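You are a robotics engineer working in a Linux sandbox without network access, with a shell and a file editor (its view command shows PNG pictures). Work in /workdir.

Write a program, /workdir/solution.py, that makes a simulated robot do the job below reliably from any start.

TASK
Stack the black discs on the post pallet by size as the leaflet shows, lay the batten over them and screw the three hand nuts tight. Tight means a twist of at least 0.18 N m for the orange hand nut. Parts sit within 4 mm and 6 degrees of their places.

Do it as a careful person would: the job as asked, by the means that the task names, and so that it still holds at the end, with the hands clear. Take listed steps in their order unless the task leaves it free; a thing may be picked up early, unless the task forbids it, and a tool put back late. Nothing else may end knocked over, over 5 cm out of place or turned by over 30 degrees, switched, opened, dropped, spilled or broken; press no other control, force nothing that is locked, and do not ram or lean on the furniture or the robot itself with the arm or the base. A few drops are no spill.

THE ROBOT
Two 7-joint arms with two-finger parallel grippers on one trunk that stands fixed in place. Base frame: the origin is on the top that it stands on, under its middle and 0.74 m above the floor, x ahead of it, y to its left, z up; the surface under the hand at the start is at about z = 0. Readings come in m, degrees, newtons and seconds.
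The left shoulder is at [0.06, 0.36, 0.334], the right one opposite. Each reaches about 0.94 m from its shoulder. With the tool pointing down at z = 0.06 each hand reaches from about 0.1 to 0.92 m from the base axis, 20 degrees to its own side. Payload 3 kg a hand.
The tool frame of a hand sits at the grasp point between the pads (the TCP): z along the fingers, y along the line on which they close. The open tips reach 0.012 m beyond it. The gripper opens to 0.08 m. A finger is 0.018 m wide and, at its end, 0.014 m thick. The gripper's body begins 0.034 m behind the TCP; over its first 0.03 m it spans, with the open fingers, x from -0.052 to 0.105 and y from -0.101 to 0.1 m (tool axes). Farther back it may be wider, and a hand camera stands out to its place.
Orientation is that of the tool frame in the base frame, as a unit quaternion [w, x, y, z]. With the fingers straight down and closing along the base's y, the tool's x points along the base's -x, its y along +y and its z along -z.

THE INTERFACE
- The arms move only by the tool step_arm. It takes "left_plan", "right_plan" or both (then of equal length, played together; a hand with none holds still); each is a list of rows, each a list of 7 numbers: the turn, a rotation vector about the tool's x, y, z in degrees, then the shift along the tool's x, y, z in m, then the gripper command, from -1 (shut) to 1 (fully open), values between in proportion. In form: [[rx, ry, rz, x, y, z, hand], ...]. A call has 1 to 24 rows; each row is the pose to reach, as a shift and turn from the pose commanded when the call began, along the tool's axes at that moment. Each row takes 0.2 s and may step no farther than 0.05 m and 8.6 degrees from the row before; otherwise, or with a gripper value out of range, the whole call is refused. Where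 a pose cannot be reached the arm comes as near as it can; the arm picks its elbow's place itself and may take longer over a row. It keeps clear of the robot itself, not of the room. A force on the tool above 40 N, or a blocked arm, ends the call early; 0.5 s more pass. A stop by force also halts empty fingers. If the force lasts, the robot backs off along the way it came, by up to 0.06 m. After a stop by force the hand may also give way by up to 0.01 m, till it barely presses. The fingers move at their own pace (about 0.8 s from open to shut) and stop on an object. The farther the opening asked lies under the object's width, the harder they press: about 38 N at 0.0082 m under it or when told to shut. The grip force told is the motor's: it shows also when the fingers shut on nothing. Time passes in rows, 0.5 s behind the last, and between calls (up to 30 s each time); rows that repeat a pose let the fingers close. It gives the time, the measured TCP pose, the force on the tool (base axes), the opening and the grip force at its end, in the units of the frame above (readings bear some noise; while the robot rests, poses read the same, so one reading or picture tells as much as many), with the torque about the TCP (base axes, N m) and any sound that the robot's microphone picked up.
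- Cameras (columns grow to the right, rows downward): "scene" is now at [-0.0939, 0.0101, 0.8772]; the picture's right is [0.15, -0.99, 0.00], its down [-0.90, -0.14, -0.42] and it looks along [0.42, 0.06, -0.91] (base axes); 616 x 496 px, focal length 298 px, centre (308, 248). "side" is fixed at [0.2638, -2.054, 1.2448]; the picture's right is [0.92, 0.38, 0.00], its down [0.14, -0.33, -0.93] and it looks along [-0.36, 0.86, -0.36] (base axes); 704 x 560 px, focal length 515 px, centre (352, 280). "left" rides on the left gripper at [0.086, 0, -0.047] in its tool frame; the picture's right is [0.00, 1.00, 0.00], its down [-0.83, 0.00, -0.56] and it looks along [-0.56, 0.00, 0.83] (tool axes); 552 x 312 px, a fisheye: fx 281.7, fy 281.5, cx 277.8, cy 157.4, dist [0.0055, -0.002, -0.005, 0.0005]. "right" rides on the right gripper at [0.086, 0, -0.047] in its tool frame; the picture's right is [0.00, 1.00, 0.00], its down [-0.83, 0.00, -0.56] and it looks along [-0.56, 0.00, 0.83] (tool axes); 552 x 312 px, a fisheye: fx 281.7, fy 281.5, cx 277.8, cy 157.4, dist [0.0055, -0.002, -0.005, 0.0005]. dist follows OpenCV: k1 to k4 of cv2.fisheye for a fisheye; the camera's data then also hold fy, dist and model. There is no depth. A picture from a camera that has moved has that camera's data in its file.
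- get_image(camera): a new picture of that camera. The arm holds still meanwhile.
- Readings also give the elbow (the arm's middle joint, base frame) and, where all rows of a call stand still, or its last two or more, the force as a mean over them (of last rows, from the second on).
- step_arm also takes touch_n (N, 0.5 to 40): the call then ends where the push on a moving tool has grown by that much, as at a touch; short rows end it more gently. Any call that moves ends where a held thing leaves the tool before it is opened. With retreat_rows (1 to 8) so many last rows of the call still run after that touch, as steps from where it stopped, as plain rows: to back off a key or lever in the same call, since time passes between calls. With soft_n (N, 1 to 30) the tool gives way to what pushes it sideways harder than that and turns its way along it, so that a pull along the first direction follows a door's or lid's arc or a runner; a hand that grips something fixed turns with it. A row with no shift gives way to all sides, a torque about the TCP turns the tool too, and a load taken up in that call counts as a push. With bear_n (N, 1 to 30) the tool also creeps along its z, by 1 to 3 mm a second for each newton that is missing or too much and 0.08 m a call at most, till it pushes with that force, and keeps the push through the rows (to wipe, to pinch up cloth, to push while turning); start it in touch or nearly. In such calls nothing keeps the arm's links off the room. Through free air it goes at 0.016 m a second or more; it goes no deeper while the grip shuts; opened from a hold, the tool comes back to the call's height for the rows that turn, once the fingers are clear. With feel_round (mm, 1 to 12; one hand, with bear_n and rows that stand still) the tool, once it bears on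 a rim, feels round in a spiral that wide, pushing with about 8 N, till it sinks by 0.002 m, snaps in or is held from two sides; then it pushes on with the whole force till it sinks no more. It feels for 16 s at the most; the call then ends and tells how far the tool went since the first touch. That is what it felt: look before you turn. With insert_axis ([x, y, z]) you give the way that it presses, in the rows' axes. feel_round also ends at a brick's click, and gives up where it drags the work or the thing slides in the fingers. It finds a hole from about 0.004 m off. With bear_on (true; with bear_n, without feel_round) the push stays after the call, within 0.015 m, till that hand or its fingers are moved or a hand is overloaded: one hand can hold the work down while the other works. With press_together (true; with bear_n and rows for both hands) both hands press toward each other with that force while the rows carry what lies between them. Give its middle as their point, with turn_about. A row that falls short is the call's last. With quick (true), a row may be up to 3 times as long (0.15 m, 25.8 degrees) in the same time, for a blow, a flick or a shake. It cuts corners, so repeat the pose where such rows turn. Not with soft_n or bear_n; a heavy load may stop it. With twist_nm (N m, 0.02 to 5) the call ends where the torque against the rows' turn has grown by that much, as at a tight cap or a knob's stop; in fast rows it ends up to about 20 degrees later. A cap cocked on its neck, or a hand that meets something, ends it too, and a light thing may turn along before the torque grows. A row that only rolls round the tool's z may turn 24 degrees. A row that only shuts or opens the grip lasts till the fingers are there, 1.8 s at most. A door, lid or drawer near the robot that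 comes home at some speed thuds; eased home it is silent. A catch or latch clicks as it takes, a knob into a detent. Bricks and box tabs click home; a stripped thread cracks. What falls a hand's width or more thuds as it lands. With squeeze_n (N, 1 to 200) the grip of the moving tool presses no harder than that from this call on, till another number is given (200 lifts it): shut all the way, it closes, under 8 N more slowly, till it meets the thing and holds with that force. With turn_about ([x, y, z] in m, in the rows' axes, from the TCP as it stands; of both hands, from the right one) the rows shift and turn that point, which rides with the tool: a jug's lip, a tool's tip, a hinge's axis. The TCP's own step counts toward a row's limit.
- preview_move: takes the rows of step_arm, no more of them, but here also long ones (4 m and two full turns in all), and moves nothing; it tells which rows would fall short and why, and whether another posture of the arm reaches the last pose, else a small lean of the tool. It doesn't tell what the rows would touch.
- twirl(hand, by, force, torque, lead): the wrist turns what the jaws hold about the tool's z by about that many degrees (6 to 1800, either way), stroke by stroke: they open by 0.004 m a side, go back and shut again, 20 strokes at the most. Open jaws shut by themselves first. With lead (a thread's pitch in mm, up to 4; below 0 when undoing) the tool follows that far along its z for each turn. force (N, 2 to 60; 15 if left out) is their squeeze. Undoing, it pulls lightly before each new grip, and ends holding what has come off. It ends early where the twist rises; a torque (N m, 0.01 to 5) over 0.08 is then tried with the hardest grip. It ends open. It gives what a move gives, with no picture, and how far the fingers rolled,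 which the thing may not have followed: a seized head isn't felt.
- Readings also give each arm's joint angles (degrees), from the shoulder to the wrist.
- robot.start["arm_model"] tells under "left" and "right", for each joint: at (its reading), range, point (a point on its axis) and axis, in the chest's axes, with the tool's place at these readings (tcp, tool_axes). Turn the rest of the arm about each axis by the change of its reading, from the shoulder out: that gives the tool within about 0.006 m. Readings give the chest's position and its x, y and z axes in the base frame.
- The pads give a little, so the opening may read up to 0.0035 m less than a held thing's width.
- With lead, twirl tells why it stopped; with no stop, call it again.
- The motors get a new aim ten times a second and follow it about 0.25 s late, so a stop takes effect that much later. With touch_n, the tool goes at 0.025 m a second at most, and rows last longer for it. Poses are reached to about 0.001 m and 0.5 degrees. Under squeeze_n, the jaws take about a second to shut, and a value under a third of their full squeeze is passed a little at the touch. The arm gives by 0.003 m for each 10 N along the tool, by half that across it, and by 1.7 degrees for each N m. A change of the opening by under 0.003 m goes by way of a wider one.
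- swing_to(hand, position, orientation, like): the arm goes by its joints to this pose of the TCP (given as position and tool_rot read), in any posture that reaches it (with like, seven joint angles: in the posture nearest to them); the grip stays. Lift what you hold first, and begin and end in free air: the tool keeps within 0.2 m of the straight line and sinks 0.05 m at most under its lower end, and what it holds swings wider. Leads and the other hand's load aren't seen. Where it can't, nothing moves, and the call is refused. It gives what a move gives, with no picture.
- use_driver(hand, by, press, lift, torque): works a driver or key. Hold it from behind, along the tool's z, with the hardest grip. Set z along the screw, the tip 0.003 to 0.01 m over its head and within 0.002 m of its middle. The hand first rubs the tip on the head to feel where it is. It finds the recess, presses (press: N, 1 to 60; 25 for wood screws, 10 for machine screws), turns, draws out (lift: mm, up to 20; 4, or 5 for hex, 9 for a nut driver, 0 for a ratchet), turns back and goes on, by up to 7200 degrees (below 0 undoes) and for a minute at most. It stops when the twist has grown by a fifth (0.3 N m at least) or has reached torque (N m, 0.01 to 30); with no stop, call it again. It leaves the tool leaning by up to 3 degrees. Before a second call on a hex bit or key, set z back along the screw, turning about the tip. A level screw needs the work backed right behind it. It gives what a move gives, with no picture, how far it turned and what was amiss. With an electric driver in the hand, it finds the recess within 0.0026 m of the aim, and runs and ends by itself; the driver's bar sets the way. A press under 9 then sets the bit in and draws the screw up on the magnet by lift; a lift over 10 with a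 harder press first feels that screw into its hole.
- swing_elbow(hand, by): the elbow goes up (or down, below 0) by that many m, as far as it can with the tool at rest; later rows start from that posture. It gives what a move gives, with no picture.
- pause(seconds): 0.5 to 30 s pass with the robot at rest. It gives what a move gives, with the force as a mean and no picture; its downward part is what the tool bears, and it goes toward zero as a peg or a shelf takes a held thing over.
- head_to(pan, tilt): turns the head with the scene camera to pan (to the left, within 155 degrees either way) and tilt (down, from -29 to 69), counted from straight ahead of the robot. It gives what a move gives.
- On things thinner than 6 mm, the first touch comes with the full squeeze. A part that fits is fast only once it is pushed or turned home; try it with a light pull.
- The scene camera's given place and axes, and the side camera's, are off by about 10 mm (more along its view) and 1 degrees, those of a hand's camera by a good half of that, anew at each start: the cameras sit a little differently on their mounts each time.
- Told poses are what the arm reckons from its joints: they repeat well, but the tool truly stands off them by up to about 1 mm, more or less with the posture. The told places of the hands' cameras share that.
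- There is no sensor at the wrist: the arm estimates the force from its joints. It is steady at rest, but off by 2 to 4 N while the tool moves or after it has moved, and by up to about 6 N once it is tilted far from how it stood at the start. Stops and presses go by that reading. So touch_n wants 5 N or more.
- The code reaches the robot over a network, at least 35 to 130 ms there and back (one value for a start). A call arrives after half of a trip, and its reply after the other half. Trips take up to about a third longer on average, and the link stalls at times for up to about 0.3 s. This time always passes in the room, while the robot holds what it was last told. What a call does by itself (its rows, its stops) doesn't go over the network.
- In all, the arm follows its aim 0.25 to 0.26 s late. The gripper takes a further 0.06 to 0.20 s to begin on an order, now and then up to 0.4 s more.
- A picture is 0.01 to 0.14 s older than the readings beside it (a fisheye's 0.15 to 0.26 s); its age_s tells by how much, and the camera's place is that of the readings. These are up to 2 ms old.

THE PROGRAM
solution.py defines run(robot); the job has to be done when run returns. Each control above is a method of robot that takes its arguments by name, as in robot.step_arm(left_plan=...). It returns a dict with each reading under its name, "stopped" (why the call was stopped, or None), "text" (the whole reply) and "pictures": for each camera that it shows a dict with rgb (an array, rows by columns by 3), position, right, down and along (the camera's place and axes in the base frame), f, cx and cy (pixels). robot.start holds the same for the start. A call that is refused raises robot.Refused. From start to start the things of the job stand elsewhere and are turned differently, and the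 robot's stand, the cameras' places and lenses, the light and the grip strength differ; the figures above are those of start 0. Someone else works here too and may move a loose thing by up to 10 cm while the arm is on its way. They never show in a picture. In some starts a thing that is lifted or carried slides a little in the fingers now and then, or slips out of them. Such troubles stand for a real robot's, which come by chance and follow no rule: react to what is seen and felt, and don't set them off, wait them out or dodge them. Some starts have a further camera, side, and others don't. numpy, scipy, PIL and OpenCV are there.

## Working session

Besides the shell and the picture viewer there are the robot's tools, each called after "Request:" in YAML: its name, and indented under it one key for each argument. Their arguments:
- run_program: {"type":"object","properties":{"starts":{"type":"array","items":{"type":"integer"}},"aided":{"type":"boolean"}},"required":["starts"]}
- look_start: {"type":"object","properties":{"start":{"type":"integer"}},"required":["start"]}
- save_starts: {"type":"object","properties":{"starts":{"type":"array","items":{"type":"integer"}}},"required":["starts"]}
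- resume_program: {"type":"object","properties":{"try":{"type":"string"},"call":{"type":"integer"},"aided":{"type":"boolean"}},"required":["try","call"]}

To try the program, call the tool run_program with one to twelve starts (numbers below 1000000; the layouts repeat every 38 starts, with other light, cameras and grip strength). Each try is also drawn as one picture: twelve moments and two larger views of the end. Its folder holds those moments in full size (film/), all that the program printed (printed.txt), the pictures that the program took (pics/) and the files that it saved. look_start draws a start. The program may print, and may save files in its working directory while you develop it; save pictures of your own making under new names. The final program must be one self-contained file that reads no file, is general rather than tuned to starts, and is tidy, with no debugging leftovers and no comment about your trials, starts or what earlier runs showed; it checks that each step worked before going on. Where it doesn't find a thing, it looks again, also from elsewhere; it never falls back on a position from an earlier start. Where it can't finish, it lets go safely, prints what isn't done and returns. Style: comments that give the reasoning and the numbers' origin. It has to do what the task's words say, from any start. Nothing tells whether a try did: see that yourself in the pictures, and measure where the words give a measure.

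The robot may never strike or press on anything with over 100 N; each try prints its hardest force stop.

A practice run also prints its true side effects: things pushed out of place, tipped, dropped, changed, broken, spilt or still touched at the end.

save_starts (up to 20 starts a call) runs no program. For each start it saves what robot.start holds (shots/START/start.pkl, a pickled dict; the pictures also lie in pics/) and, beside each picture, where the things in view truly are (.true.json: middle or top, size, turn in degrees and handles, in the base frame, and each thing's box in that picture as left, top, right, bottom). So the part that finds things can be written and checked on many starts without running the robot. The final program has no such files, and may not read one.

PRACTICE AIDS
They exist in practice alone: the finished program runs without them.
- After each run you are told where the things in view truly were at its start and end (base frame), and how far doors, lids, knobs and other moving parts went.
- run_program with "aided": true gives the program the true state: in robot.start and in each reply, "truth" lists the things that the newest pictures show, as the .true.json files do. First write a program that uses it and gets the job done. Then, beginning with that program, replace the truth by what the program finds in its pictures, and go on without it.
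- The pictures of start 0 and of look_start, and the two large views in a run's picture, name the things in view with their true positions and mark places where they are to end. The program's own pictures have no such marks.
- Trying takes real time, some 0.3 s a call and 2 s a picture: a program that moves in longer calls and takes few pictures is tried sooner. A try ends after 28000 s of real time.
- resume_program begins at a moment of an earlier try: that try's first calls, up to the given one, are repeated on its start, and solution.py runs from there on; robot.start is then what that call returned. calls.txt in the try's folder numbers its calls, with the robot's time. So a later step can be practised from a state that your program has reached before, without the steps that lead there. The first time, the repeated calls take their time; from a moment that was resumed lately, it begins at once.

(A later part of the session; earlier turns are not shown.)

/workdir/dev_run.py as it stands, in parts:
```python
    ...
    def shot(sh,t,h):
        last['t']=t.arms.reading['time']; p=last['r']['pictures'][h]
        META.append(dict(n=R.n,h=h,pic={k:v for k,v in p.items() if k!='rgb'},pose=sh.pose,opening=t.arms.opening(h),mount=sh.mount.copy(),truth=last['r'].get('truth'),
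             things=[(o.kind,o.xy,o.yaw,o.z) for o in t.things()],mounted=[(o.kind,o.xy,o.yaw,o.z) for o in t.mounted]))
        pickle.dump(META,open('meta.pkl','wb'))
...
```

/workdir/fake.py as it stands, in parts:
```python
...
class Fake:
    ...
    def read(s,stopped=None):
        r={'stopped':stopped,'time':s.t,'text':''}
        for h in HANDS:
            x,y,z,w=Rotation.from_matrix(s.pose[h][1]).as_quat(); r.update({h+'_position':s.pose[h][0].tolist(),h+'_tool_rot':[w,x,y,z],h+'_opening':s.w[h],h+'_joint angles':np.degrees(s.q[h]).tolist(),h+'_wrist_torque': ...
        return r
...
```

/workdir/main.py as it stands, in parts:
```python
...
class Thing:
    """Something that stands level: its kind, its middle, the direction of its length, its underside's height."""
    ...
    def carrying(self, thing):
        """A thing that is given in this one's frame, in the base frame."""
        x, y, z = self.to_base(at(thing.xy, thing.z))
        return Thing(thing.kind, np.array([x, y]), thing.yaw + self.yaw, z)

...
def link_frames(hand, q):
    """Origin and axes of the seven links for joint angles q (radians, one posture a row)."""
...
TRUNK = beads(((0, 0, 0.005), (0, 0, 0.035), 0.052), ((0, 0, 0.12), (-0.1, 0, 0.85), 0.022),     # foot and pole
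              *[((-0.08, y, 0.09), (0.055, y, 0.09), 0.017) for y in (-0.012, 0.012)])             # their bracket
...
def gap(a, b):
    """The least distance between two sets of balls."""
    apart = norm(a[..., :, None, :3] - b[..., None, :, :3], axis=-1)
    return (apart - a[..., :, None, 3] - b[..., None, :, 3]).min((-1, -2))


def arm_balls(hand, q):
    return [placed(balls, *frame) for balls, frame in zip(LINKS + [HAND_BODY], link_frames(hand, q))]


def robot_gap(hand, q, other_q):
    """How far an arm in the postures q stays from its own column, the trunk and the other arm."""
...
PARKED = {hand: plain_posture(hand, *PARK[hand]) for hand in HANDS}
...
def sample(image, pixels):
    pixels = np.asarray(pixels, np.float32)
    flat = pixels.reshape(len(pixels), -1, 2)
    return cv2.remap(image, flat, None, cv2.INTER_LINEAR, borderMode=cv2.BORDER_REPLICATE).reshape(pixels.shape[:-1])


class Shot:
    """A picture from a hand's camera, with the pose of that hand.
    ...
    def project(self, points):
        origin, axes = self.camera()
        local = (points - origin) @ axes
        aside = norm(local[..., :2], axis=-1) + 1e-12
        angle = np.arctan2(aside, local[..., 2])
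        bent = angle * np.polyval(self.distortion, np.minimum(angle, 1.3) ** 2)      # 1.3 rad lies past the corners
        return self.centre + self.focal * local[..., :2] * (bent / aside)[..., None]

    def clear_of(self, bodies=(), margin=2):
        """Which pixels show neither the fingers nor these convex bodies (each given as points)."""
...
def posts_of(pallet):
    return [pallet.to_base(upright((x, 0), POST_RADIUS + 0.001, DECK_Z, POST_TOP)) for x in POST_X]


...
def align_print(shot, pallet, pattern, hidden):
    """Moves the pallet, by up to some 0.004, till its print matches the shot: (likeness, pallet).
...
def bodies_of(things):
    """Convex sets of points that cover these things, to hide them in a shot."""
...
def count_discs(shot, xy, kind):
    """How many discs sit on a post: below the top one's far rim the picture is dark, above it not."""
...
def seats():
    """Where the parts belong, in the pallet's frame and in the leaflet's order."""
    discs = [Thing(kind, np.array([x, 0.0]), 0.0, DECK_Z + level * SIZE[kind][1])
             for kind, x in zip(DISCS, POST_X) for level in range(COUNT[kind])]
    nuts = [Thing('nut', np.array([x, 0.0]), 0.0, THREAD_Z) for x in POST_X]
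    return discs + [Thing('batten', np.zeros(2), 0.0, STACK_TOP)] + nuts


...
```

```bash
cd /workdir && cat src/b_arm.py; cat t17.py; cat mont.py
```

```text
# ---------------------------------------------------------------------------------------------
# The arms' geometry, to choose postures and to keep off the room (the robot does not see to that)
# ---------------------------------------------------------------------------------------------

# From robot.start["arm_model"]: with all joints at zero, the joints turn about z, y, z, y, z, y, z.
JOINT_RANGE = np.radians([[-164, 164], [-99, 99], [-164, 164], [6, 174], [-164, 164], [-33, 179],
                          [-209, 119]])
UPPER_ARM = np.array([0.0825, 0.0, 0.316])          # shoulder to elbow
FOREARM = np.array([-0.0825, 0.0, 0.384])           # elbow to wrist
WRIST_TO_TCP = np.array([-0.088, 0.0, 0.207])


def shoulder(hand):
    return np.array([0.06, 0.36 * SIDE[hand], 0.334])


def joint_signs(hand):
    """The readings of the two arms are mirror images of each other."""
    return np.array([-SIDE[hand], 1] * 3 + [-SIDE[hand]])


def link_frames(hand, q):
    """Origin and axes of the seven links for joint angles q (radians, one posture a row)."""
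    angles = np.asarray(q) * joint_signs(hand)
    axes, R = [], np.eye(3)
    for i in range(7):
        R = R @ rot(1 if i % 2 else 2, angles[..., i])
        axes.append(R)
    start = shoulder(hand) + np.zeros(angles.shape[:-1] + (3,))
    elbow = start + axes[2] @ UPPER_ARM
    wrist = elbow + axes[3] @ FOREARM
    tcp = wrist + axes[5] @ WRIST_TO_TCP
    return list(zip([start, start, start, elbow, wrist, wrist, tcp], axes))


def wrist_places(hand, P, R, step):
    """For a tool pose and the last joint's angle in steps: that angle, the axes of the link before it,
    the way from the shoulder to the wrist, and the elbow's bend that spans it."""
    a7 = np.radians(np.arange(-205, 116, step)) * joint_signs(hand)[6]
    R6 = R @ rot(2, -a7)
    reach = P - R6 @ WRIST_TO_TCP - shoulder(hand)
    upper, fore = norm(UPPER_ARM), norm(FOREARM)
    cosine = ((reach ** 2).sum(1) - upper ** 2 - fore ** 2) / (2 * upper * fore)
    a4 = np.arccos(cosine.clip(-1, 1)) + np.arctan2(UPPER_ARM[0], UPPER_ARM[2]) - np.arctan2(FOREARM[0], FOREARM[2])
    return [values[abs(cosine) < 1] for values in (a7, R6, reach, a4)]


def play_of(q):
    """How far (radians) postures stay from the nearest joint stop."""
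    return np.minimum(q - JOINT_RANGE[:, 0], JOINT_RANGE[:, 1] - q).min(-1)


def as_readings(hand, angles):
    """Those of these postures that lie within the joints' ranges, signed as the robot reads them."""
    q = angles * joint_signs(hand)
    q[:, :6] = wrap(q[:, :6], 2 * np.pi)
    return q[play_of(q) > 0]


def postures(hand, P, R, step=2.0):
    """All joint angles (radians) that put the tool at a pose."""
    a7, R6, reach, a4 = wrist_places(hand, P, R, step)
    in4 = rot(1, -a4) @ UPPER_ARM + FOREARM
    in6 = np.einsum('nji,nj->ni', R6, reach)
    sine = -in6[:, 1] / in4[:, 0]
    roll, found = np.arcsin(sine.clip(-1, 1)), []
    for a5 in (roll, np.pi - roll):
        a6 = np.arctan2(in4[:, 0] * np.cos(a5), in4[:, 2]) - np.arctan2(in6[:, 0], in6[:, 2])
        R3 = R6 @ rot(1, -a6) @ rot(2, -a5) @ rot(1, -a4)
        for s in (1, -1):
            found.append(np.stack([np.arctan2(s * R3[:, 1, 2], s * R3[:, 0, 2]), s * np.arccos(R3[:, 2, 2].clip(-1, 1)),
                                   np.arctan2(s * R3[:, 2, 1], -s * R3[:, 2, 0]), a4, a5, a6, a7], 1)[abs(sine) < 1])
    return as_readings(hand, np.concatenate(found))


def plain_posture(hand, P, R):
    """The posture with the elbow straight up and the forearm hardly rolled, or None."""
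    a7, R6, reach, a4 = wrist_places(hand, P, R, 1.0)
    in2 = UPPER_ARM + rot(1, a4) @ FOREARM
    a1 = np.arctan2(reach[:, 1], reach[:, 0])
    a2 = np.arctan2(norm(reach[:, :2], axis=1), reach[:, 2]) - np.arctan2(in2[:, 0], in2[:, 2])
    # The two joints that remain must make up this turn, which they can only where its entry [2, 1] is nil.
    rest = rot(1, -a2 - a4) @ rot(2, -a1) @ R6
    a5, a6 = np.arctan2(-rest[:, 0, 1], rest[:, 1, 1]), np.arctan2(-rest[:, 2, 0], rest[:, 2, 2])
    miss = abs(rest[:, 2, 1]) + (abs(a5) > 1.0)
    q = as_readings(hand, np.stack([a1, a2, 0 * a1, a4, a5, a6, a7], 1)[miss.argsort()[:(miss < 0.012).sum()]])
    return q[0] if len(q) else None


def beads(*rods):
    """Rows of (x, y, z, radius): balls strung along rods, each given as (from, to, radius)."""
    rows = []
    for a, b, radius in rods:
        count = int(np.ceil(norm(np.subtract(b, a)) / (0.8 * radius))) + 1
        rows += [(*centre, radius) for centre in np.linspace(a, b, count)]
    return np.array(rows)


# The outlines of the links, each in its own frame, as the cameras show them.
ARM_FOOT = beads(((0, 0, -0.32), (0, 0, -0.29), 0.071), ((0, 0, -0.26), (0, 0, -0.19), 0.062),
                 ((-0.09, -0.04, -0.30), (-0.09, 0.04, -0.30), 0.065))
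LINKS = [beads(((0, 0, -0.17), (0, -0.03, -0.10), 0.058), ((0, -0.03, -0.10), (0, -0.07, 0), 0.058)),
         beads(((0, 0, 0), (0, 0.07, 0), 0.058), ((0, 0.07, 0), (0, 0, 0.19), 0.058)),
         beads(((0, 0, 0.21), (0.0825, 0.055, 0.316), 0.058)),
         beads(((0, 0, 0), (0, -0.055, 0), 0.058), ((0, -0.055, 0), (-0.0825, 0, 0.12), 0.058)),
         beads(((0, 0, -0.24), (0, 0.01, -0.19), 0.057), ((0, 0.06, -0.16), (0, 0.085, -0.04), 0.036),
               ((0, 0.04, 0), (0, 0.08, 0), 0.05)),
         beads(((0, 0, 0), (-0.088, 0, -0.03), 0.052), ((-0.088, 0, 0.02), (-0.088, 0, 0.07), 0.047))]
HAND_BODY = beads(((0, -0.08, -0.055), (0, 0.08, -0.055), 0.023), ((0, -0.08, -0.085), (0, 0.08, -0.085), 0.025),
                  ((0.087, 0, -0.057), (0.087, 0, -0.057), 0.02), ((0.04, 0, -0.075), (0.065, 0, -0.065), 0.012),
                  ((-0.037, 0, -0.052), (-0.037, 0, -0.068), 0.018), ((0.05, 0.05, -0.13), (0.05, 0.05, -0.13), 0.028))
TRUNK = beads(((0, 0, 0.005), (0, 0, 0.035), 0.052), ((0, 0, 0.12), (-0.1, 0, 0.85), 0.022),     # foot and pole
              *[((-0.08, y, 0.09), (0.055, y, 0.09), 0.017) for y in (-0.012, 0.012)])             # their bracket


def fingers(opening):
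    """Balls for the two fingers; these are 0.018 wide, 0.014 thick at the end and thicker behind."""
    return np.array([(x, side * (opening / 2 + y), z, radius) for side in (1, -1) for x, y, z, radius in
                     ((-0.004, 0.007, 0.005, 0.007), (0.004, 0.007, 0.005, 0.007), (0, 0.013, -0.02, 0.014))])


def placed(balls, origin, axes):
    """Balls given in a frame (or in an array of frames), in the base frame."""
    centres = np.asarray(origin)[..., None, :] + balls[:, :3] @ np.swapaxes(axes, -1, -2)
    return np.concatenate([centres, np.broadcast_to(balls[:, 3:], centres.shape[:-1] + (1,))], -1)


def part_balls(part, P=np.zeros(3), R=np.eye(3)):
    """Balls that fill a part, in the base frame or in that of a tool at P, R."""
    width, height = SIZE[part.kind]
    if part.kind == 'batten':
        end = BATTEN_LENGTH / 2 - 0.005
        balls = beads(*[((-end, y, height / 2), (end, y, height / 2), 0.008) for y in (-0.011, 0.011)])
    else:
        balls = np.array([(*turn(angle)[:2, 0] * (width - height) / 2, height / 2, height / 2) for angle in range(0, 360, 30)])
    return np.column_stack([(part.to_base(balls[:, :3]) - P) @ R, balls[:, 3]])


def gap(a, b):
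    """The least distance between two sets of balls."""
    apart = norm(a[..., :, None, :3] - b[..., None, :, :3], axis=-1)
    return (apart - a[..., :, None, 3] - b[..., None, :, 3]).min((-1, -2))


def arm_balls(hand, q):
    return [placed(balls, *frame) for balls, frame in zip(LINKS + [HAND_BODY], link_frames(hand, q))]


def robot_gap(hand, q, other_q):
    """How far an arm in the postures q stays from its own column, the trunk and the other arm."""
    links = arm_balls(hand, q)
    outer = np.concatenate(links[4:], -2)
    other = OTHER[hand]
    fixed = np.concatenate([TRUNK, placed(ARM_FOOT, shoulder(other), np.eye(3))] + arm_balls(other, other_q))
    return np.min([gap(outer, placed(ARM_FOOT, shoulder(hand), np.eye(3))),
                   gap(outer, np.concatenate(links[:2], -2)),
                   gap(np.concatenate(links[2:], -2), fixed)], 0)


def slab_distance(sideways, above):
    """Distance from an upright body, given how far a point lies beside it and above it."""
    return np.hypot(sideways.clip(0), above.clip(0)) + np.maximum(sideways, above).clip(None, 0)


def distance_from(thing, points):
    """How far points are from a thing on the table; below zero inside it."""
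    x, y, z = np.moveaxis(thing.to_own(points), -1, 0)
    if thing.kind == 'leaflet':
        length, depth, height = LEAFLET_SIZE
        off_face = (abs(y) * height + (z - height) * depth / 2) / np.hypot(height, depth / 2)
        return slab_distance(abs(x) - length / 2, np.maximum(off_face, z - height))
    if thing.kind == 'pallet':
        deck = slab_distance(slab_distance(abs(x) - DECK_SIZE[0] / 2, abs(y) - DECK_SIZE[1] / 2), z - DECK_Z)
        from_post = np.hypot(np.minimum(abs(x), abs(abs(x) - POST_X[2])), y)
        return np.minimum(deck, slab_distance(from_post - POST_RADIUS, z - POST_TOP))
    width, height = SIZE[thing.kind]
    if thing.kind == 'batten':
        return slab_distance(slab_distance(abs(x) - BATTEN_LENGTH / 2, abs(y) - width / 2), z - height)
    return slab_distance(np.hypot(x, y) - width / 2, z - height)


def room_gap(balls, things):
    """How far a set of balls stays from the wall and from the things."""
    distance = WALL_X - balls[..., 0]
    for thing in things:
        distance = np.minimum(distance, distance_from(thing, balls[..., :3]))
    return (distance - balls[..., 3]).min(-1)


from fake import *
def setup(n,gone=()):
    F=Fake(n); j=Job(F); t=j.table; t.pallet,t.leaflet,t.loose=F.pal,F.leaf,[p for p in F.parts if p.kind not in gone]
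    for h in HANDS: j.arms.aim[h]=PARK[h]
    return F,j,t
if __name__=='__main__':
  F,j,t=setup(12); print(F.pal,F.leaf)
  for x in POST_X:
    xy=F.pal.to_base([x,0,0])[:2]
    for h in HANDS: print(h,xy,reach_of(h,xy),[(int(twist_of(h,xy,y)),round(j.arms.path_clearance(h,[(at(xy,z),down(y)) for z in (STACK_TOP,OVER_Z)],[F.leaf]),3)) for y in F.pal.yaw+90+np.array([0,25,-25,50,-50,90,-90,180])])
  for n in (21,29,16,12,19,20,24,25,26):
    F,j,t=setup(n)
    print(n,'pal',F.pal.xy,[(p.kind,p.xy,round(p.yaw),round(min(reach_of(h,p.xy)[0] for h in HANDS),3)) for p in F.parts if p.kind=='batten' or min(reach_of(h,p.xy)[0] for h in HANDS)<0.2 or norm(p.xy)<0.12])
import sys, numpy as np, cv2
from PIL import Image
out,cols,scale=sys.argv[1],int(sys.argv[2]),float(sys.argv[3])
ims=[]
for f in sys.argv[4:]:
    im=np.array(Image.open(f).convert('RGB')); im=cv2.resize(im,(int(552*scale),int(312*scale)),interpolation=cv2.INTER_CUBIC if scale>1 else cv2.INTER_AREA)
    cv2.putText(im,f.split('/')[-1][:-4],(3,12),0,0.45,(255,255,0),1); ims.append(im)
while len(ims)%cols: ims.append(ims[0]*0)
Image.fromarray(np.vstack([np.hstack(ims[i:i+cols]) for i in range(0,len(ims),cols)])).save(out)
```

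```bash
cd /workdir && cat > rl.py <<'E'
from main import *
import pickle,json,glob,os
from PIL import Image
np.set_printoptions(precision=4, suppress=True, linewidth=200)
def load(run):
    M=pickle.load(open(run+'/meta.pkl','rb')); prints,mounts=pickle.load(open(run+'/prints.pkl','rb'))
    out={}
    for m in M:
        f='%s/pics/%03d_%s.png'%(run,m['n'],m['h'])
        if not os.path.exists(f): continue
        m['file']=f; m['T']=[Thing(*t) for t in m['things']]; m['M']=[Thing(*t) for t in m['mounted']]
        m['shot']=(lambda m: lambda: Shot(dict(m['pic'],rgb=np.array(Image.open(m['file']).convert('RGB'))),m['pose'],m['opening'],mounts[m['h']]))(m)
        out[m['n']]=m
    return out,prints
E
cat > t20.py <<'E'
from rl import *
for s,ns in ((0,(87,90,93,96,99)),(12,(162,)),(21,(89,92)),(9,(92,95)),(26,(82,85)),(5,(134,137))):
    M,prints=load('runs/026_start%d'%s)
    for n in ns:
        if n not in M: print('no',n,sorted(M)[:30]); continue
        m=M[n]; sh=m['shot'](); pal=m['T'][0]
        for hide in (0,1):
            l,p=align_print(sh,pal,prints[m['h']],lambda pal: posts_of(pal)+bodies_of([pal.carrying(seats()[0])]*hide))
            print(s,n,hide,round(l,2),(p.xy-pal.xy)*1000,round(p.yaw-pal.yaw,2),end=' | ')
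        print(count_discs(sh,pal.carrying(seats()[0]).xy,'large'))
E
python3 t20.py
```

```text
0 87 0 0.0 [0. 0.] 0.0 | 0 87 1 0.0 [0. 0.] 0.0 | 1
no 90 [14, 76, 87, 112, 115, 127, 130, 170]
no 93 [14, 76, 87, 112, 115, 127, 130, 170]
no 96 [14, 76, 87, 112, 115, 127, 130, 170]
no 99 [14, 76, 87, 112, 115, 127, 130, 170]
no 162 [178]
no 89 [15, 123, 217]
no 92 [15, 123, 217]
9 92 0 0.0 [0. 0.] 0.0 | 9 92 1 0.0 [0. 0.] 0.0 | 0
no 95 [46, 49, 92, 128, 131, 134]
26 82 0 0.03 [ -2.3633 -13.0827] -8.21 | 26 82 1 0.05 [  0.5357 -14.2875] -4.79 | 0
no 85 [43, 46, 75, 82, 94, 109, 112, 166, 209]
no 134 [43, 46, 76, 83, 95, 146, 204]
no 137 [43, 46, 76, 83, 95, 146, 204]
```

```bash
cd /workdir && head -30 runs/026_start0/calls.txt | cut -c1-150; ls runs/026_start0/pics/*.png | wc -l; python3 -c "
import pickle
M=pickle.load(open('runs/026_start0/meta.pkl','rb')); print(len(M),[m['n'] for m in M][:20])"; head -20 runs/026_start0/log.txt | cut -c1-150
```

```text
1 1.4 s step_arm
2 2.5 s step_arm
3 7.2 s step_arm
4 8.7 s step_arm
5 10.9 s swing_to
6 15.5 s step_arm
7 17.5 s swing_to
8 22.1 s step_arm
9 24.2 s step_arm
10 25.3 s pause
11 25.3 s get_image
12 28.7 s step_arm
13 29.8 s pause
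14 29.9 s get_image
15 33.2 s step_arm
16 34.3 s pause
17 34.4 s get_image
18 37.8 s step_arm
19 38.8 s pause
20 38.9 s get_image
21 43.5 s step_arm
22 45.7 s step_arm
23 47.2 s swing_to
24 51.9 s step_arm
25 54.1 s step_arm
26 55.1 s pause
27 55.2 s get_image
28 58.6 s step_arm
29 59.7 s pause
30 59.7 s get_image
57
53 [11, 14, 17, 20, 27, 30, 33, 36, 40, 43, 46, 49, 57, 60, 63, 66, 69, 76, 87, 90]
[1.1] 1 1.4 step_arm l {'left_plan': 4} [0.57   0.1933 0.42  ] F [-1.6, -3.1, 0.9] w 0.08 [ 13  -5   5 111   0  74  18]  
[0.8] 2 2.5 step_arm r {'right_plan': 3} [ 0.5053 -0.299   0.4203] F [-0.1, -1.5, -2.0] w 0.08 [  3 -20   4 127   2  73   6]  
[3.7] 3 7.2 step_arm l {'left_plan': 20} [0.1791 0.7629 0.4201] F [-0.2, -3.6, 0.6] w 0.08 [-32 -31 -34 131 -17  77  18]  
[1.8] 4 8.7 step_arm l {'left_plan': 5} [0.0602 0.7601 0.4203] F [-1.6, -2.5, 0.9] w 0.08 [-43 -38 -38 133 -22  79  21]  
[2.1] 5 10.9 swing_to l {} [0.0603 0.7597 0.4197] F [-2.9, -2.6, 1.8] w 0.08 [-91 -29   1 135   0  74   0]  
[3.0] 6 15.5 step_arm r {'right_plan': 20} [ 0.0595 -0.7596  0.4195] F [0.4, -0.2, -2.0] w 0.08 [-48 -36 -34 134 -20  78  18]  
[2.3] 7 17.5 swing_to r {} [ 0.0598 -0.7598  0.4193] F [-1.2, -1.2, -0.4] w 0.08 [-91 -29   1 135   0  74   0]  
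[2.8] 8 22.1 step_arm l {'left_plan': 20} [0.3362 0.5932 0.4199] F [-1.6, -1.6, 1.4] w 0.08 [-50 -35  15 139 -10  78 -80]  
[2.0] 9 24.2 step_arm l {'left_plan': 8} [0.3798 0.5    0.4198] F [-1.9, -2.8, 0.8] w 0.08 [ -33  -46   17  149  -12   67 -106]  
[0.6] 10 25.3 pause r {'seconds': 0.5} [ 0.0597 -0.7597  0.4195] F [0.0, -0.7, -0.6] w 0.08 [-91 -29   0 135   0  74   0]  
[1.9] 11 get_image l
[2.6] 12 28.7 step_arm l {'left_plan': 14} [0.3805 0.4197 0.4199] F [-1.9, -1.5, 1.7] w 0.08 [-57 -34  39 129  10 102 -27]  
[1.4] 13 29.8 pause r {'seconds': 0.5} [ 0.0597 -0.7597  0.4195] F [-0.4, -1.0, -0.6] w 0.08 [-91 -29   0 135   0  74   0]  
[1.8] 14 get_image l
[2.8] 15 33.2 step_arm l {'left_plan': 14} [0.38   0.1498 0.4202] F [-1.8, -1.7, 1.8] w 0.08 [-21 -39  51 128   6  88 -71]  
[0.7] 16 34.3 pause r {'seconds': 0.5} [ 0.0598 -0.7596  0.4195] F [-0.2, -1.1, -0.6] w 0.08 [-91 -29   0 135   0  74   0]  
[2.4] 17 get_image l
[2.6] 18 37.8 step_arm l {'left_plan': 14} [0.38   0.     0.4204] F [-0.7, -0.8, 0.9] w 0.08 [-55 -35  76 104  42 110  17]  
[0.7] 19 38.8 pause r {'seconds': 0.5} [ 0.0598 -0.7596  0.4195] F [-0.1, -1.1, -1.4] w 0.08 [-91 -29   0 135   0  74   0]  
[1.7] 20 get_image l
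```

```bash
cd /workdir && python3 - <<'E'
s=open('rl.py').read()
s=s.replace("""    for m in M:
        f='%s/pics/%03d_%s.png'%(run,m['n'],m['h'])
        if not os.path.exists(f): continue
""","""    files=sorted((f for f in glob.glob(run+'/pics/*.png') if not os.path.basename(f).startswith('000')),key=lambda f:int(os.path.basename(f).split('_')[0]))
    for m,f in zip(M,files):
""")
open('rl.py','w').write(s)
E
python3 t20.py
```

```text
0 87 0 0.49 [ 0.106  -0.1916] -0.11 | 0 87 1 0.97 [ 0.0135 -0.0739] -0.01 | 1
0 90 0 0.46 [-0.1789 -0.3131] -0.05 | 0 90 1 0.95 [-0.2705 -0.2629] 0.01 | 1
0 93 0 0.33 [-0.1609 -0.2598] -0.01 | 0 93 1 0.94 [-0.2767 -0.2732] 0.04 | 1
0 96 0 0.45 [-0.0855 -0.4478] -0.1 | 0 96 1 0.94 [-0.2193 -0.3118] 0.01 | 1
0 99 0 0.25 [-0.0405 -0.1197] -0.06 | 0 99 1 0.93 [-0.2452 -0.0802] 0.03 | 1
12 162 0 0.7 [ 0.0457 -0.6336] 0.01 | 12 162 1 0.96 [ 0.0409 -0.6224] 0.02 | 1
21 89 0 0.54 [ 0.1981 -1.0092] -0.01 | 21 89 1 0.99 [ 0.1738 -0.9637] 0.02 | 1
21 92 0 0.53 [ 0.6714 -1.0856] -0.03 | 21 92 1 0.97 [ 0.622  -1.0625] 0.0 | 1
9 92 0 0.59 [ 0.0694 -0.0392] -0.15 | 9 92 1 0.99 [ 0.0983 -0.0662] -0.12 | 1
9 95 0 0.58 [-0.0767  0.2759] -0.03 | 9 95 1 0.98 [-0.058   0.2474] -0.0 | 1
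26 82 0 0.62 [ 0.1743 -0.0519] -0.06 | 26 82 1 0.97 [0.1713 0.0206] -0.03 | 1
26 85 0 0.6 [ 0.2108 -0.2657] -0.03 | 26 85 1 0.96 [ 0.1971 -0.2347] -0.01 | 1
5 134 0 0.44 [ 0.2425 -0.2126] -0.13 | 5 134 1 0.94 [ 0.1466 -0.1837] -0.06 | 1
5 137 0 0.44 [ 0.7028 -0.164 ] -0.04 | 5 137 1 0.94 [ 0.6699 -0.1493] -0.02 | 1
```

```bash
cd /workdir && python3 - <<'E'
from rl import *
for s in (21,12,0):
    M,prints=load('runs/026_start%d'%s)
    for n in sorted(M):
        m=M[n]
        if 60<n<175 and m['pose'][0][2]<0.3 and m['truth']:
            t=[o for o in m['truth'] if 'pallet' in o['name']]
            if t and m['T']: print(s,n,m['h'],m['pose'][0],{k:v for k,v in t[0].items() if k not in('name','box','size')},m['T'][0].xy)
        if n>100 and s!=12: break
E
sed -n 76,92p runs/026_start21/log.txt | cut -c1-200; echo; sed -n '/^.* 154 /,/^.* 164 /p' runs/026_start12/log.txt | cut -c1-260
```

```text
21 61 left [0.4825 0.1385 0.2305] {'centre': [0.43, 0.08, 0.062], 'yaw': -91.0, 'tilt': 0, 'foot_top_z': [0.0, 0.124]} [0.4295 0.0798]
21 64 left [0.3967 0.1005 0.1698] {'centre': [0.43, 0.08, 0.062], 'yaw': -91.0, 'tilt': 0, 'foot_top_z': [0.0, 0.124]} [0.4295 0.0798]
21 67 left [0.3868 0.0124 0.2303] {'centre': [0.43, 0.08, 0.062], 'yaw': -91.0, 'tilt': 0, 'foot_top_z': [0.0, 0.124]} [0.4295 0.0798]
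21 70 left [ 0.318  -0.1444  0.0621] {'centre': [0.43, 0.08, 0.062], 'yaw': -91.0, 'tilt': 0, 'foot_top_z': [0.0, 0.124]} [0.43   0.0804]
21 78 left [0.4318 0.1752 0.1902] {'centre': [0.43, 0.08, 0.062], 'yaw': -91.0, 'tilt': 0, 'foot_top_z': [0.0, 0.124]} [0.43   0.0804]
21 89 left [0.4322 0.175  0.19  ] {'centre': [0.43, 0.08, 0.062], 'yaw': -91.0, 'tilt': 0, 'foot_top_z': [0.0, 0.124]} [0.4298 0.0806]
21 92 left [0.4318 0.1753 0.2803] {'centre': [0.43, 0.08, 0.062], 'yaw': -91.0, 'tilt': 0, 'foot_top_z': [0.0, 0.124]} [0.4298 0.0806]
21 95 left [0.4318 0.1752 0.2801] {'centre': [0.43, 0.08, 0.062], 'yaw': -91.0, 'tilt': 0, 'foot_top_z': [0.0, 0.124]} [0.4298 0.0806]
21 98 left [0.4318 0.1751 0.2799] {'centre': [0.43, 0.08, 0.062], 'yaw': -91.0, 'tilt': 0, 'foot_top_z': [0.0, 0.124]} [0.4298 0.0806]
21 101 left [0.4318 0.1754 0.28  ] {'centre': [0.43, 0.08, 0.062], 'yaw': -91.0, 'tilt': 0, 'foot_top_z': [0.0, 0.124]} [0.4298 0.0806]
12 67 left [0.3125 0.172  0.1702] {'centre': [0.28, 0.2, 0.062], 'yaw': -90.0, 'tilt': 0, 'foot_top_z': [0.0, 0.124]} [0.2799 0.1997]
12 71 left [0.3589 0.198  0.2296] {'centre': [0.28, 0.2, 0.062], 'yaw': -90.0, 'tilt': 0, 'foot_top_z': [0.0, 0.124]} [0.2799 0.1997]
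12 74 left [0.3362 0.2091 0.17  ] {'centre': [0.28, 0.2, 0.062], 'yaw': -90.0, 'tilt': 0, 'foot_top_z': [0.0, 0.124]} [0.2799 0.1997]
12 78 left [0.2509 0.1095 0.2294] {'centre': [0.28, 0.2, 0.062], 'yaw': -90.0, 'tilt': 0, 'foot_top_z': [0.0, 0.124]} [0.2799 0.1997]
12 84 right [ 0.2183 -0.0146  0.0618] {'centre': [0.28, 0.2, 0.062], 'yaw': -90.0, 'tilt': 0, 'foot_top_z': [0.0, 0.124]} [0.2803 0.1997]
12 91 right [0.2813 0.2946 0.1903] {'centre': [0.28, 0.2, 0.062], 'yaw': -90.0, 'tilt': 0, 'foot_top_z': [0.0, 0.124]} [0.2803 0.1997]
12 131 right [ 0.1862 -0.0828  0.0619] {'centre': [0.28, 0.2, 0.062], 'yaw': -90.0, 'tilt': 0, 'foot_top_z': [0.0, 0.124]} [0.2798 0.1998]
12 147 right [ 0.2005 -0.0403  0.0622] {'centre': [0.28, 0.2, 0.062], 'yaw': -90.0, 'tilt': 0, 'foot_top_z': [0.0, 0.124]} [0.2798 0.1998]
12 154 right [0.2807 0.2945 0.1898] {'centre': [0.28, 0.2, 0.062], 'yaw': -90.0, 'tilt': 0, 'foot_top_z': [0.0, 0.124]} [0.2798 0.1998]
12 162 right [0.2803 0.2953 0.1896] {'centre': [0.28, 0.2, 0.062], 'yaw': -90.0, 'tilt': 0, 'foot_top_z': [0.0, 0.124]} [0.28   0.2002]
12 166 right [0.2794 0.2948 0.1896] {'centre': [0.28, 0.2, 0.062], 'yaw': -90.0, 'tilt': 0, 'foot_top_z': [0.0, 0.124]} [0.28   0.2002]
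12 170 right [0.2798 0.295  0.1899] {'centre': [0.28, 0.2, 0.062], 'yaw': -90.0, 'tilt': 0, 'foot_top_z': [0.0, 0.124]} [0.28   0.2002]
12 174 right [0.28   0.2954 0.1896] {'centre': [0.28, 0.2, 0.062], 'yaw': -90.0, 'tilt': 0, 'foot_top_z': [0.0, 0.124]} [0.28   0.2002]
0 63 left [0.3845 0.1191 0.1699] {'centre': [0.418, 0.099, 0.062], 'yaw': -82.0, 'tilt': 0, 'foot_top_z': [0.0, 0.124]} [0.4177 0.0991]
0 66 left [0.3769 0.031  0.2299] {'centre': [0.418, 0.099, 0.062], 'yaw': -82.0, 'tilt': 0, 'foot_top_z': [0.0, 0.124]} [0.4177 0.0991]
0 69 left [0.4905 0.3283 0.0617] {'centre': [0.418, 0.099, 0.062], 'yaw': -82.0, 'tilt': 0, 'foot_top_z': [0.0, 0.124]} [0.4181 0.0993]
0 76 left [0.4049 0.1936 0.1897] {'centre': [0.418, 0.099, 0.062], 'yaw': -82.0, 'tilt': 0, 'foot_top_z': [0.0, 0.124]} [0.4181 0.0993]
0 87 left [0.405  0.1939 0.1901] {'centre': [0.418, 0.099, 0.062], 'yaw': -82.0, 'tilt': 0, 'foot_top_z': [0.0, 0.124]} [0.4181 0.0998]
0 90 left [0.4045 0.1939 0.2795] {'centre': [0.418, 0.099, 0.062], 'yaw': -82.0, 'tilt': 0, 'foot_top_z': [0.0, 0.124]} [0.4181 0.0998]
0 93 left [0.4049 0.1938 0.2801] {'centre': [0.418, 0.099, 0.062], 'yaw': -82.0, 'tilt': 0, 'foot_top_z': [0.0, 0.124]} [0.4181 0.0998]
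0 96 left [0.4047 0.194  0.2802] {'centre': [0.418, 0.099, 0.062], 'yaw': -82.0, 'tilt': 0, 'foot_top_z': [0.0, 0.124]} [0.4181 0.0998]
0 99 left [0.4052 0.1937 0.28  ] {'centre': [0.418, 0.099, 0.062], 'yaw': -82.0, 'tilt': 0, 'foot_top_z': [0.0, 0.124]} [0.4181 0.0998]
0 103 left [0.4048 0.1937 0.1899] {'centre': [0.418, 0.099, 0.062], 'yaw': -82.0, 'tilt': 0, 'foot_top_z': [0.0, 0.124]} [0.4181 0.0998]
[1.5] 73 150.0 step_arm l {'left_plan': 1, 'squeeze_n': 200} [ 0.3174 -0.1432  0.0203] F [1.6, 1.2, 1.0] w 0.0587 [ 17  48  44 117 -56  38  84]  
[1.1] 74 151.0 step_arm l {'left_plan': 2} [ 0.3165 -0.1432  0.0624] F [1.5, 0.5, -3.4] w 0.0587 [ 13  44  49 120 -52  41  82]  
   #   seen large d[-0.8  1.2] sw-1.0 like0.96 view1.00 w 0.0587
[6.6] 75 155.6 step_arm l {'left_plan': 20} [0.4314 0.1751 0.191 ] F [1.2, -0.1, -2.2] w 0.0587 [-83  27 106 150 -39  44  53]  
[1.5] 76 156.4 step_arm l {'left_plan': 1} [0.4318 0.1753 0.1903] F [1.2, 0.3, -2.4] w 0.0587 [-83  27 106 150 -39  44  53]  
[1.0] 77 157.5 pause r {'seconds': 0.5} [ 0.0602 -0.7595  0.4197] F [0.3, -2.0, 1.1] w 0.0799 [-91 -29   1 135   0  74   0]  
[1.6] 78 get_image l
   #   locate l 0.97 shift [-0.2  0.2] -0.0 yaw -91.4
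   #   slide -1.1 large d[0.1 0.2] sw-1.4 like0.96 view0.75
[2.7] 79 159.4 step_arm l {'left_plan': 5} [0.4317 0.1753 0.1529] F [0.5, 0.8, 0.1] w 0.0587 [-73  21  94 151 -38  36  52]  
[5.2] 80 163.0 step_arm l {'left_plan': 15, 'touch_n': 7} [0.4315 0.1753 0.0938] F [0.8, 2.0, 0.1] w 0.0587 [-46  22  64 150 -47  27  58]  
[1.0] 81 164.0 step_arm l {'left_plan': 1} [0.4315 0.1753 0.0933] F [1.3, 1.8, 0.9] w 0.0716 [-46  22  64 150 -47  27  58]  
[1.6] 82 165.4 step_arm l {'left_plan': 4} [0.431  0.1754 0.1902] F [1.7, 0.1, -2.1] w 0.0716 [-85  25 108 151 -36  43  51]  
[1.6] 83 168.3 swing_to l {} [0.5673 0.0794 0.3952] F [-0.7, 1.4, -2.9] w 0.0716 [-80  28 112 131 -41  30  54]  
[1.2] 84 170.3 swing_to l {} [0.5078 0.114  0.2046] F [0.7, 0.8, -0.7] w 0.0716 [-43   9  73 137 -26  38   4]  
[1.2] 85 172.2 swing_to l {} [0.4715 0.1762 0.2213] F [2.5, -0.6, -0.5] w 0.0716 [-10  -7  38 142 -14  47 -42]  
[1.2] 86 174.1 swing_to l {} [0.4183 0.1827 0.3002] F [2.5, 0.7, -1.2] w 0.0716 [ 26 -24   0 148   0  56 -90]  

[2.6] 82 182.1 step_arm r {'right_plan': 11} [ 0.2183 -0.0146  0.0618] F [0.5, -1.1, 2.1] w 0.0801 [-47 -23 125 154  58  22 -21]  
[1.5] 83 183.2 pause r {'seconds': 0.5} [ 0.2183 -0.0146  0.0618] F [0.1, -0.9, 2.0] w 0.0801 [-47 -23 125 154  58  22 -21]  
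[1.6] 84 get_image r
   #   seen large d[0. 0.] sw0.0 like0.00 view1.00 w 0.0801
   # PRINT put on large disc 1: it is no longer where it was
[1.8] 85 186.8 swing_to r {} [0.2569 0.0507 0.1796] F [0.0, -0.7, 0.7] w 0.0801 [-51   8 117 154  52  11 -11]  
[1.3] 86 188.7 swing_to r {} [ 0.3132 -0.0085  0.1497] F [-0.4, -0.1, 0.0] w 0.0801 [-23  -2  77 152  36  26 -38]  
[1.4] 87 190.6 swing_to r {} [ 0.3748 -0.0771  0.2116] F [0.7, -0.5, 0.1] w 0.0801 [  4 -13  38 150  18  40 -64]  
[1.4] 88 192.5 swing_to r {} [ 0.4068 -0.1604  0.3003] F [1.1, -0.8, -0.7] w 0.0801 [ 30 -24   0 148   0  56 -90]  
[3.4] 89 196.6 step_arm r {'right_plan': 17} [0.2812 0.2948 0.1901] F [0.9, -1.7, 0.4] w 0.0801 [60 34 13 92 -9 55 77]  
[0.8] 90 197.7 pause r {'seconds': 0.5} [0.2813 0.2946 0.1903] F [0.7, -1.5, 0.4] w 0.0801 [60 34 14 92 -9 55 77]  
[1.7] 91 get_image r
   #   locate r 0.96 shift [-0.5  0.1] -0.1 yaw -90.2
   #   shows large disc 1 False 
[3.4] 92 202.8 step_arm r {'right_plan': 20} [ 0.4281 -0.3507  0.3586] F [0.5, -0.1, 0.4] w 0.0801 [ 36 -30 -23 140 -25  81 -43]  
[2.0] 93 204.6 step_arm r {'right_plan': 6} [ 0.3806 -0.5004  0.4198] F [1.6, 0.4, -0.2] w 0.0801 [ 28 -50 -28 145 -46  88 -75]  
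[0.8] 94 205.7 pause r {'seconds': 0.5} [ 0.3807 -0.5003  0.4197] F [1.3, -0.2, -0.5] w 0.0801 [ 28 -50 -28 145 -46  88 -75]  
[1.8] 95 get_image r
[2.6] 96 209.3 step_arm r {'right_plan': 14} [ 0.3808 -0.4199  0.4196] F [1.5, -2.7, -0.1] w 0.0801 [ 15 -27 -19 129  -9 102   0]  
[0.7] 97 210.4 pause r {'seconds': 0.5} [ 0.3808 -0.4199  0.4196] F [1.4, -2.7, -0.3] w 0.0801 [ 15 -27 -19 129  -9 102   0]  
[1.7] 98 get_image r
[2.9] 99 213.9 step_arm r {'right_plan': 14} [ 0.3807 -0.1501  0.42  ] F [-0.1, -2.5, 0.1] w 0.0801 [ 44 -21   0 127 -18  92 -45]  
[1.6] 100 215.0 pause r {'seconds': 0.5} [ 0.3808 -0.1503  0.4201] F [-0.2, -2.1, 0.1] w 0.0801 [ 44 -21   0 127 -18  92 -45]  
[1.7] 101 get_image r
[2.8] 102 218.6 step_arm r {'right_plan': 14} [ 0.3805 -0.0003  0.4197] F [1.8, -1.3, 1.0] w 0.0801 [ 38  -2   3 107  16  95  40]  
[0.9] 103 219.7 pause r {'seconds': 0.5} [ 0.3805 -0.0004  0.4198] F [1.9, -1.1, 0.7] w 0.0801 [ 38  -2   3 107  16  95  39]  
[1.7] 104 get_image r
[3.4] 105 224.5 step_arm r {'right_plan': 20} [ 0.2983 -0.7068  0.4202] F [1.4, -0.2, 1.3] w 0.0801 [ -8 -29 -40 126 -16  83  27]  
[1.3] 106 226.7 step_arm r {'right_plan': 8} [ 0.0599 -0.7598  0.4199] F [0.5, -0.2, -1.0] w 0.0801 [-29 -46 -46 132 -31  84  29]  
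[2.5] 107 230.3 swing_to r {} [ 0.1182 -0.7908  0.4905] F [1.5, 0.1, -1.1] w 0.0801 [-31 -46 -38 132 -30  70  28]  
[1.4] 108 232.0 swing_to r {} [ 0.1847 -0.7615  0.4553] F [0.0, -0.6, -0.1] w 0.0801 [-40 -39 -26 137 -20  65 -11]  
[1.5] 109 233.8 swing_to r {} [ 0.2327 -0.736   0.386 ] F [0.0, -1.5, -0.4] w 0.0801 [-49 -31 -14 143 -11  60 -50]  
[1.1] 110 235.5 swing_to r {} [ 0.2593 -0.7068  0.2995] F [-0.5, -0.2, 1.2] w 0.0801 [-60 -24   0 148   0  55 -91]  
[3.5] 111 240.9 step_arm l {'left_plan': 20} [0.3368 0.5941 0.4199] F [0.4, 0.0, -1.9] w 0.0801 [-47 -35  13 139 -11  78 -79]  
[2.0] 112 243.2 step_arm l {'left_plan': 8} [0.3799 0.4999 0.4195] F [-0.8, 0.6, -0.5] w 0.0801 [ -31  -45   15  149  -14   68 -104]  
[0.9] 113 244.3 pause r {'seconds': 0.5} [ 0.2592 -0.707   0.2998] F [0.0, 1.0, 0.3] w 0.0801 [-60 -24   0 148   0  55 -90]  
[1.6] 114 get_image l
[3.6] 115 248.5 step_arm r {'right_plan': 17} [ 0.0593 -0.7602  0.4201] F [1.9, -1.1, -0.8] w 0.0801 [-92 -29   2 134   1  74  -1]  
[2.7] 116 251.9 step_arm l {'left_plan': 14} [0.3801 0.4201 0.4202] F [-0.7, -0.4, -2.4] w 0.0801 [-52 -33  36 129   8 102 -25]  
[0.9] 117 253.0 pause r {'seconds': 0.5} [ 0.0595 -0.7602  0.4201] F [1.1, -0.9, -0.9] w 0.0801 [-92 -29   2 134   1  74  -1]  
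[1.7] 118 get_image l
[2.3] 119 256.6 step_arm l {'left_plan': 14} [0.3794 0.1502 0.42  ] F [1.4, -0.1, -0.5] w 0.0801 [-19 -37  49 128   4  88 -69]  
[1.4] 120 257.7 pause r {'seconds': 0.5} [ 0.0594 -0.7602  0.4201] F [0.5, -0.1, -1.1] w 0.0801 [-92 -29   2 134   1  74  -1]  
[1.7] 121 get_image l
[2.9] 122 261.3 step_arm l {'left_plan': 14} [0.3793 0.0002 0.4202] F [0.7, 0.4, -1.9] w 0.0801 [-53 -30  77 105  38 107  20]  
[0.9] 123 262.4 pause r {'seconds': 0.5} [ 0.0595 -0.7602  0.4201] F [0.4, -0.7, 0.2] w 0.0801 [-92 -29   2 134   1  74  -1]  
[1.7] 124 get_image l
   # missing [0, 0, 0, 0, 0] []
   # pick right large [ 0.1854 -0.0826] [ 0.3  65.68  0.02 65.68  0.  ] shift
[4.4] 125 269.1 step_arm l {'left_plan': 20} [0.2992 0.706  0.4195] F [0.1, -0.2, -2.3] w 0.0801 [-98 -27  35 126  15  83  -2]  
[1.9] 126 271.4 step_arm l {'left_plan': 8} [0.0604 0.7596 0.4194] F [-0.3, -0.9, -0.3] w 0.0801 [-112  -31   18  134   10   75   -9]  
[1.8] 127 272.8 swing_to l {} [0.0609 0.7595 0.4196] F [-0.8, 0.4, 0.1] w 0.0801 [-91 -29   1 135   1  74  -1]  
[3.5] 128 278.2 step_arm r {'right_plan': 20} [ 0.3451 -0.1864  0.217 ] F [-0.6, -0.1, -0.1] w 0.0801 [-20 -45  57 162  46  57  17]  
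[1.9] 129 281.4 step_arm r {'right_plan': 13} [ 0.186  -0.0828  0.0618] F [1.0, 0.2, 0.7] w 0.0801 [-18 -34 106 164  81  33  11]  
[1.9] 154 get_image r
   #   locate r 0.95 shift [0.3 0.4] 0.1 yaw -90.1
   #   slide -0.9 large d[ 1.4 -0.2] sw0.3 like0.96 view0.39
[2.5] 155 325.4 step_arm r {'right_plan': 5} [0.2809 0.2946 0.1523] F [-0.4, -0.4, -0.6] w 0.0591 [ 40  44  39  92 -32  56  89]  
[1.1] 156 326.2 step_arm r {'right_plan': 1} [0.2805 0.2952 0.1517] F [0.1, -1.0, -0.7] w 0.0591 [ 40  44  39  92 -32  56  89]  
[5.6] 157 329.8 step_arm r {'right_plan': 15, 'touch_n': 7} [0.2807 0.2954 0.0925] F [-0.8, -0.6, 0.7] w 0.0591 [ 41  50  36  91 -36  51  91]  
[1.4] 158 330.8 step_arm r {'right_plan': 1} [0.2807 0.2954 0.0927] F [-0.9, -0.6, 0.9] w 0.072 [ 41  50  36  91 -36  51  91]  
[1.4] 159 332.4 step_arm r {'right_plan': 4} [0.2802 0.2956 0.1901] F [1.2, -2.0, -0.7] w 0.072 [ 39  41  40  91 -30  59  88]  
[2.0] 160 334.4 swing_to r {} [0.2802 0.2954 0.19  ] F [0.7, -2.1, 0.1] w 0.072 [71 33  1 92 -1 54 72]  
[1.0] 161 335.5 pause r {'seconds': 0.5} [0.2803 0.2953 0.1896] F [0.3, -1.6, 0.6] w 0.072 [71 33  1 92 -1 54 72]  
[1.8] 162 get_image r
   #   locate r 0.70 shift [0. 0.] 0.0 yaw -90.1
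[2.1] 163 338.2 step_arm r {'right_plan': 4} [0.281  0.2959 0.2308] F [0.0, -1.2, -1.0] w 0.072 [70 31  1 90 -1 59 72]  
   #  [0.21, -0.06, -0.19]
   # PRINT put on large disc 1: the right hand did not get through (None)
[1.2] 164 339.4 step_arm r {'right_plan': 3} [0.2793 0.2948 0.1898] F [-0.3, -0.5, 1.4] w 0.072 [70 33  2 92 -1 55 72]  
```

```bash
cd /workdir && python3 - <<'E'
from rl import *
for q in ([70,31,1,90,-1,59,72],[71,33,1,92,-1,54,72],[60,34,13,92,-9,55,77],[40,44,39,92,-32,56,89]):
    q=np.radians(q); links=arm_balls('right',q); oth=arm_balls('left',PARKED['left'])
    print(link_frames('right',q)[-1][0],robot_gap('right',q,PARKED['left']))
    print(np.array([[gap(a,b) for b in oth[:4]+[TRUNK]] for a in links[2:]]).round(3))
E
grep -l "did not get through" runs/026*/out.txt; grep -h -B1 "did not get through" runs/026_start5/log.txt | cut -c1-200 | head; grep -n -i "short\|clear" runs/026_start12/calls.txt | head -3; sed -n '/^.* 76 get/,/^.* 83 get/p' runs/026_start5/log.txt | cut -c1-260
```

```text
[0.2886 0.2944 0.2284] 0.02600029438092325
[[0.419 0.28  0.268 0.296 0.11 ]
 [0.321 0.191 0.179 0.186 0.162]
 [0.06  0.035 0.041 0.118 0.172]
 [0.069 0.107 0.111 0.143 0.293]
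 [0.026 0.085 0.169 0.238 0.324]]
[0.2772 0.3    0.196 ] 0.010699361296178718
[[0.409 0.271 0.26  0.29  0.103]
 [0.303 0.177 0.166 0.182 0.155]
 [0.038 0.043 0.05  0.138 0.166]
 [0.054 0.108 0.115 0.161 0.281]
 [0.011 0.08  0.182 0.263 0.303]]
[0.2875 0.2927 0.1906] 0.02410819673227691
[[0.416 0.282 0.271 0.297 0.131]
 [0.313 0.199 0.188 0.2   0.183]
 [0.051 0.061 0.07  0.151 0.186]
 [0.066 0.124 0.131 0.172 0.292]
 [0.024 0.093 0.193 0.272 0.303]]
[0.2766 0.2933 0.1501] 0.025466850330277298
[[0.421 0.306 0.295 0.317 0.193]
 [0.318 0.237 0.229 0.246 0.239]
 [0.06  0.094 0.108 0.202 0.21 ]
 [0.056 0.121 0.146 0.199 0.295]
 [0.025 0.089 0.216 0.306 0.282]]
runs/026_start12/out.txt
[1.5] 76 get_image l
   #   locate l 0.98 shift [0.1 0.2] 0.0 yaw -88.2
   #   slide 4.0 medium d[-5.2 -0. ] sw3.5 like0.74 view0.54
   # PRINT put on large disc 1: it has slid in the fingers
[4.6] 77 159.6 step_arm l {'left_plan': 13} [0.36   0.2001 0.0622] F [-0.2, 1.1, -1.1] w 0.0574 [ 16   7   9 166  -8   8  44]  
[2.9] 78 162.4 step_arm l {'left_plan': 11, 'touch_n': 7} [0.3599 0.2003 0.0264] F [2.5, 0.8, 0.5] w 0.0574 [ 24  16   1 163 -14   1  49] stopped in row 11 (left hand): the force on the tool passed its limit at 40 N (the readings are from after the stop); the 
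[1.1] 79 163.4 step_arm l {'left_plan': 1} [0.3598 0.2003 0.0263] F [2.0, 0.4, -0.1] w 0.0724 [ 24  16   1 163 -14   1  49]  
[1.2] 80 164.3 step_arm l {'left_plan': 2} [0.3594 0.2007 0.0624] F [1.1, 1.3, -0.2] w 0.0724 [ 16   7  10 166  -9   8  44]  
[1.6] 81 166.9 step_arm l {'left_plan': 10} [0.4527 0.0722 0.1902] F [1.5, 1.0, 0.0] w 0.0724 [ 17   2  19 139  -1  38  39]  
[0.6] 82 168.0 pause r {'seconds': 0.5} [ 0.0598 -0.7601  0.4195] F [-0.9, 0.8, 0.4] w 0.0799 [-91 -29   1 134   0  74   0]  
[1.3] 83 get_image l
```

```bash
cd /workdir && cat > t21.py <<'E'
from rl import *
import main
def mk(th,grow):
    def ink(shot, points, pitch, hidden=()):
        pixels = shot.project(points)
        kernel = np.ones((2 * int(round(0.0035 / pitch)) + 1,) * 2, np.uint8)
        light = sample(shot.light, pixels)
        ground = cv2.morphologyEx(light, cv2.MORPH_CLOSE, kernel)
        valid = sample(shot.clear_of(hidden), pixels) > 0.99
        if th: valid &= cv2.erode(ground, kernel, iterations=grow) > np.median(ground) - th
        return ground - light, valid
    return ink
for s,ns in ((0,(76,87,99)),(12,(154,162,)),(21,(78,89,)),(9,(92,)),(26,(75,82,)),(5,(134,))):
    M,prints=load('runs/026_start%d'%s)
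    for n in ns:
        m=M[n]; sh=m['shot'](); pal=m['T'][0]; print(s,n,end=' ')
        for th,g in ((0,1),(0.6,1),(0.8,1),(1.0,1),(0.8,2)):
            main.ink=mk(th,g)
            l,p=align_print(sh,pal,prints[m['h']],lambda pal: posts_of(pal))
            print(round(l,2),((p.xy-pal.xy)*1000).round(1),end=' | ')
        print()
E
python3 t21.py
```

```text
0 76 0.97 [-0.   0.5] | 0.97 [-0.   0.5] | 0.97 [-0.   0.5] | 0.97 [-0.   0.5] | 0.97 [-0.   0.5] | 
0 87 0.49 [ 0.1 -0.2] | 0.97 [ 0.  -0.1] | 0.97 [ 0.  -0.1] | 0.97 [ 0.  -0.1] | 0.97 [ 0.  -0.1] | 
0 99 0.25 [-0.  -0.1] | 0.93 [-0.2 -0.1] | 0.93 [-0.2 -0.1] | 0.93 [-0.2 -0.1] | 0.93 [-0.2 -0.1] | 
12 154 0.95 [0.3 0.4] | 0.95 [0.3 0.4] | 0.95 [0.3 0.4] | 0.95 [0.3 0.4] | 0.95 [0.3 0.4] | 
12 162 0.7 [ 0.  -0.6] | 0.96 [ 0.  -0.6] | 0.96 [ 0.  -0.6] | 0.96 [ 0.  -0.6] | 0.96 [ 0.  -0.6] | 
21 78 0.97 [-0.2  0.2] | 0.97 [-0.2  0.2] | 0.97 [-0.2  0.2] | 0.97 [-0.2  0.2] | 0.97 [-0.2  0.2] | 
21 89 0.54 [ 0.2 -1. ] | 0.99 [ 0.2 -1. ] | 0.99 [ 0.2 -1. ] | 0.99 [ 0.2 -1. ] | 0.99 [ 0.2 -1. ] | 
9 92 0.59 [ 0.1 -0. ] | 0.99 [ 0.1 -0.1] | 0.99 [ 0.1 -0.1] | 0.99 [ 0.1 -0.1] | 0.99 [ 0.1 -0.1] | 
26 75 0.97 [0.5 0.3] | 0.97 [0.5 0.3] | 0.97 [0.5 0.3] | 0.97 [0.5 0.3] | 0.97 [0.5 0.3] | 
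26 82 0.62 [ 0.2 -0.1] | 0.97 [0.2 0. ] | 0.97 [0.2 0. ] | 0.97 [0.2 0. ] | 0.97 [0.2 0. ] | 
5 134 0.44 [ 0.2 -0.2] | 0.94 [ 0.1 -0.2] | 0.94 [ 0.1 -0.2] | 0.94 [ 0.1 -0.2] | 0.94 [ 0.1 -0.2] | 
```

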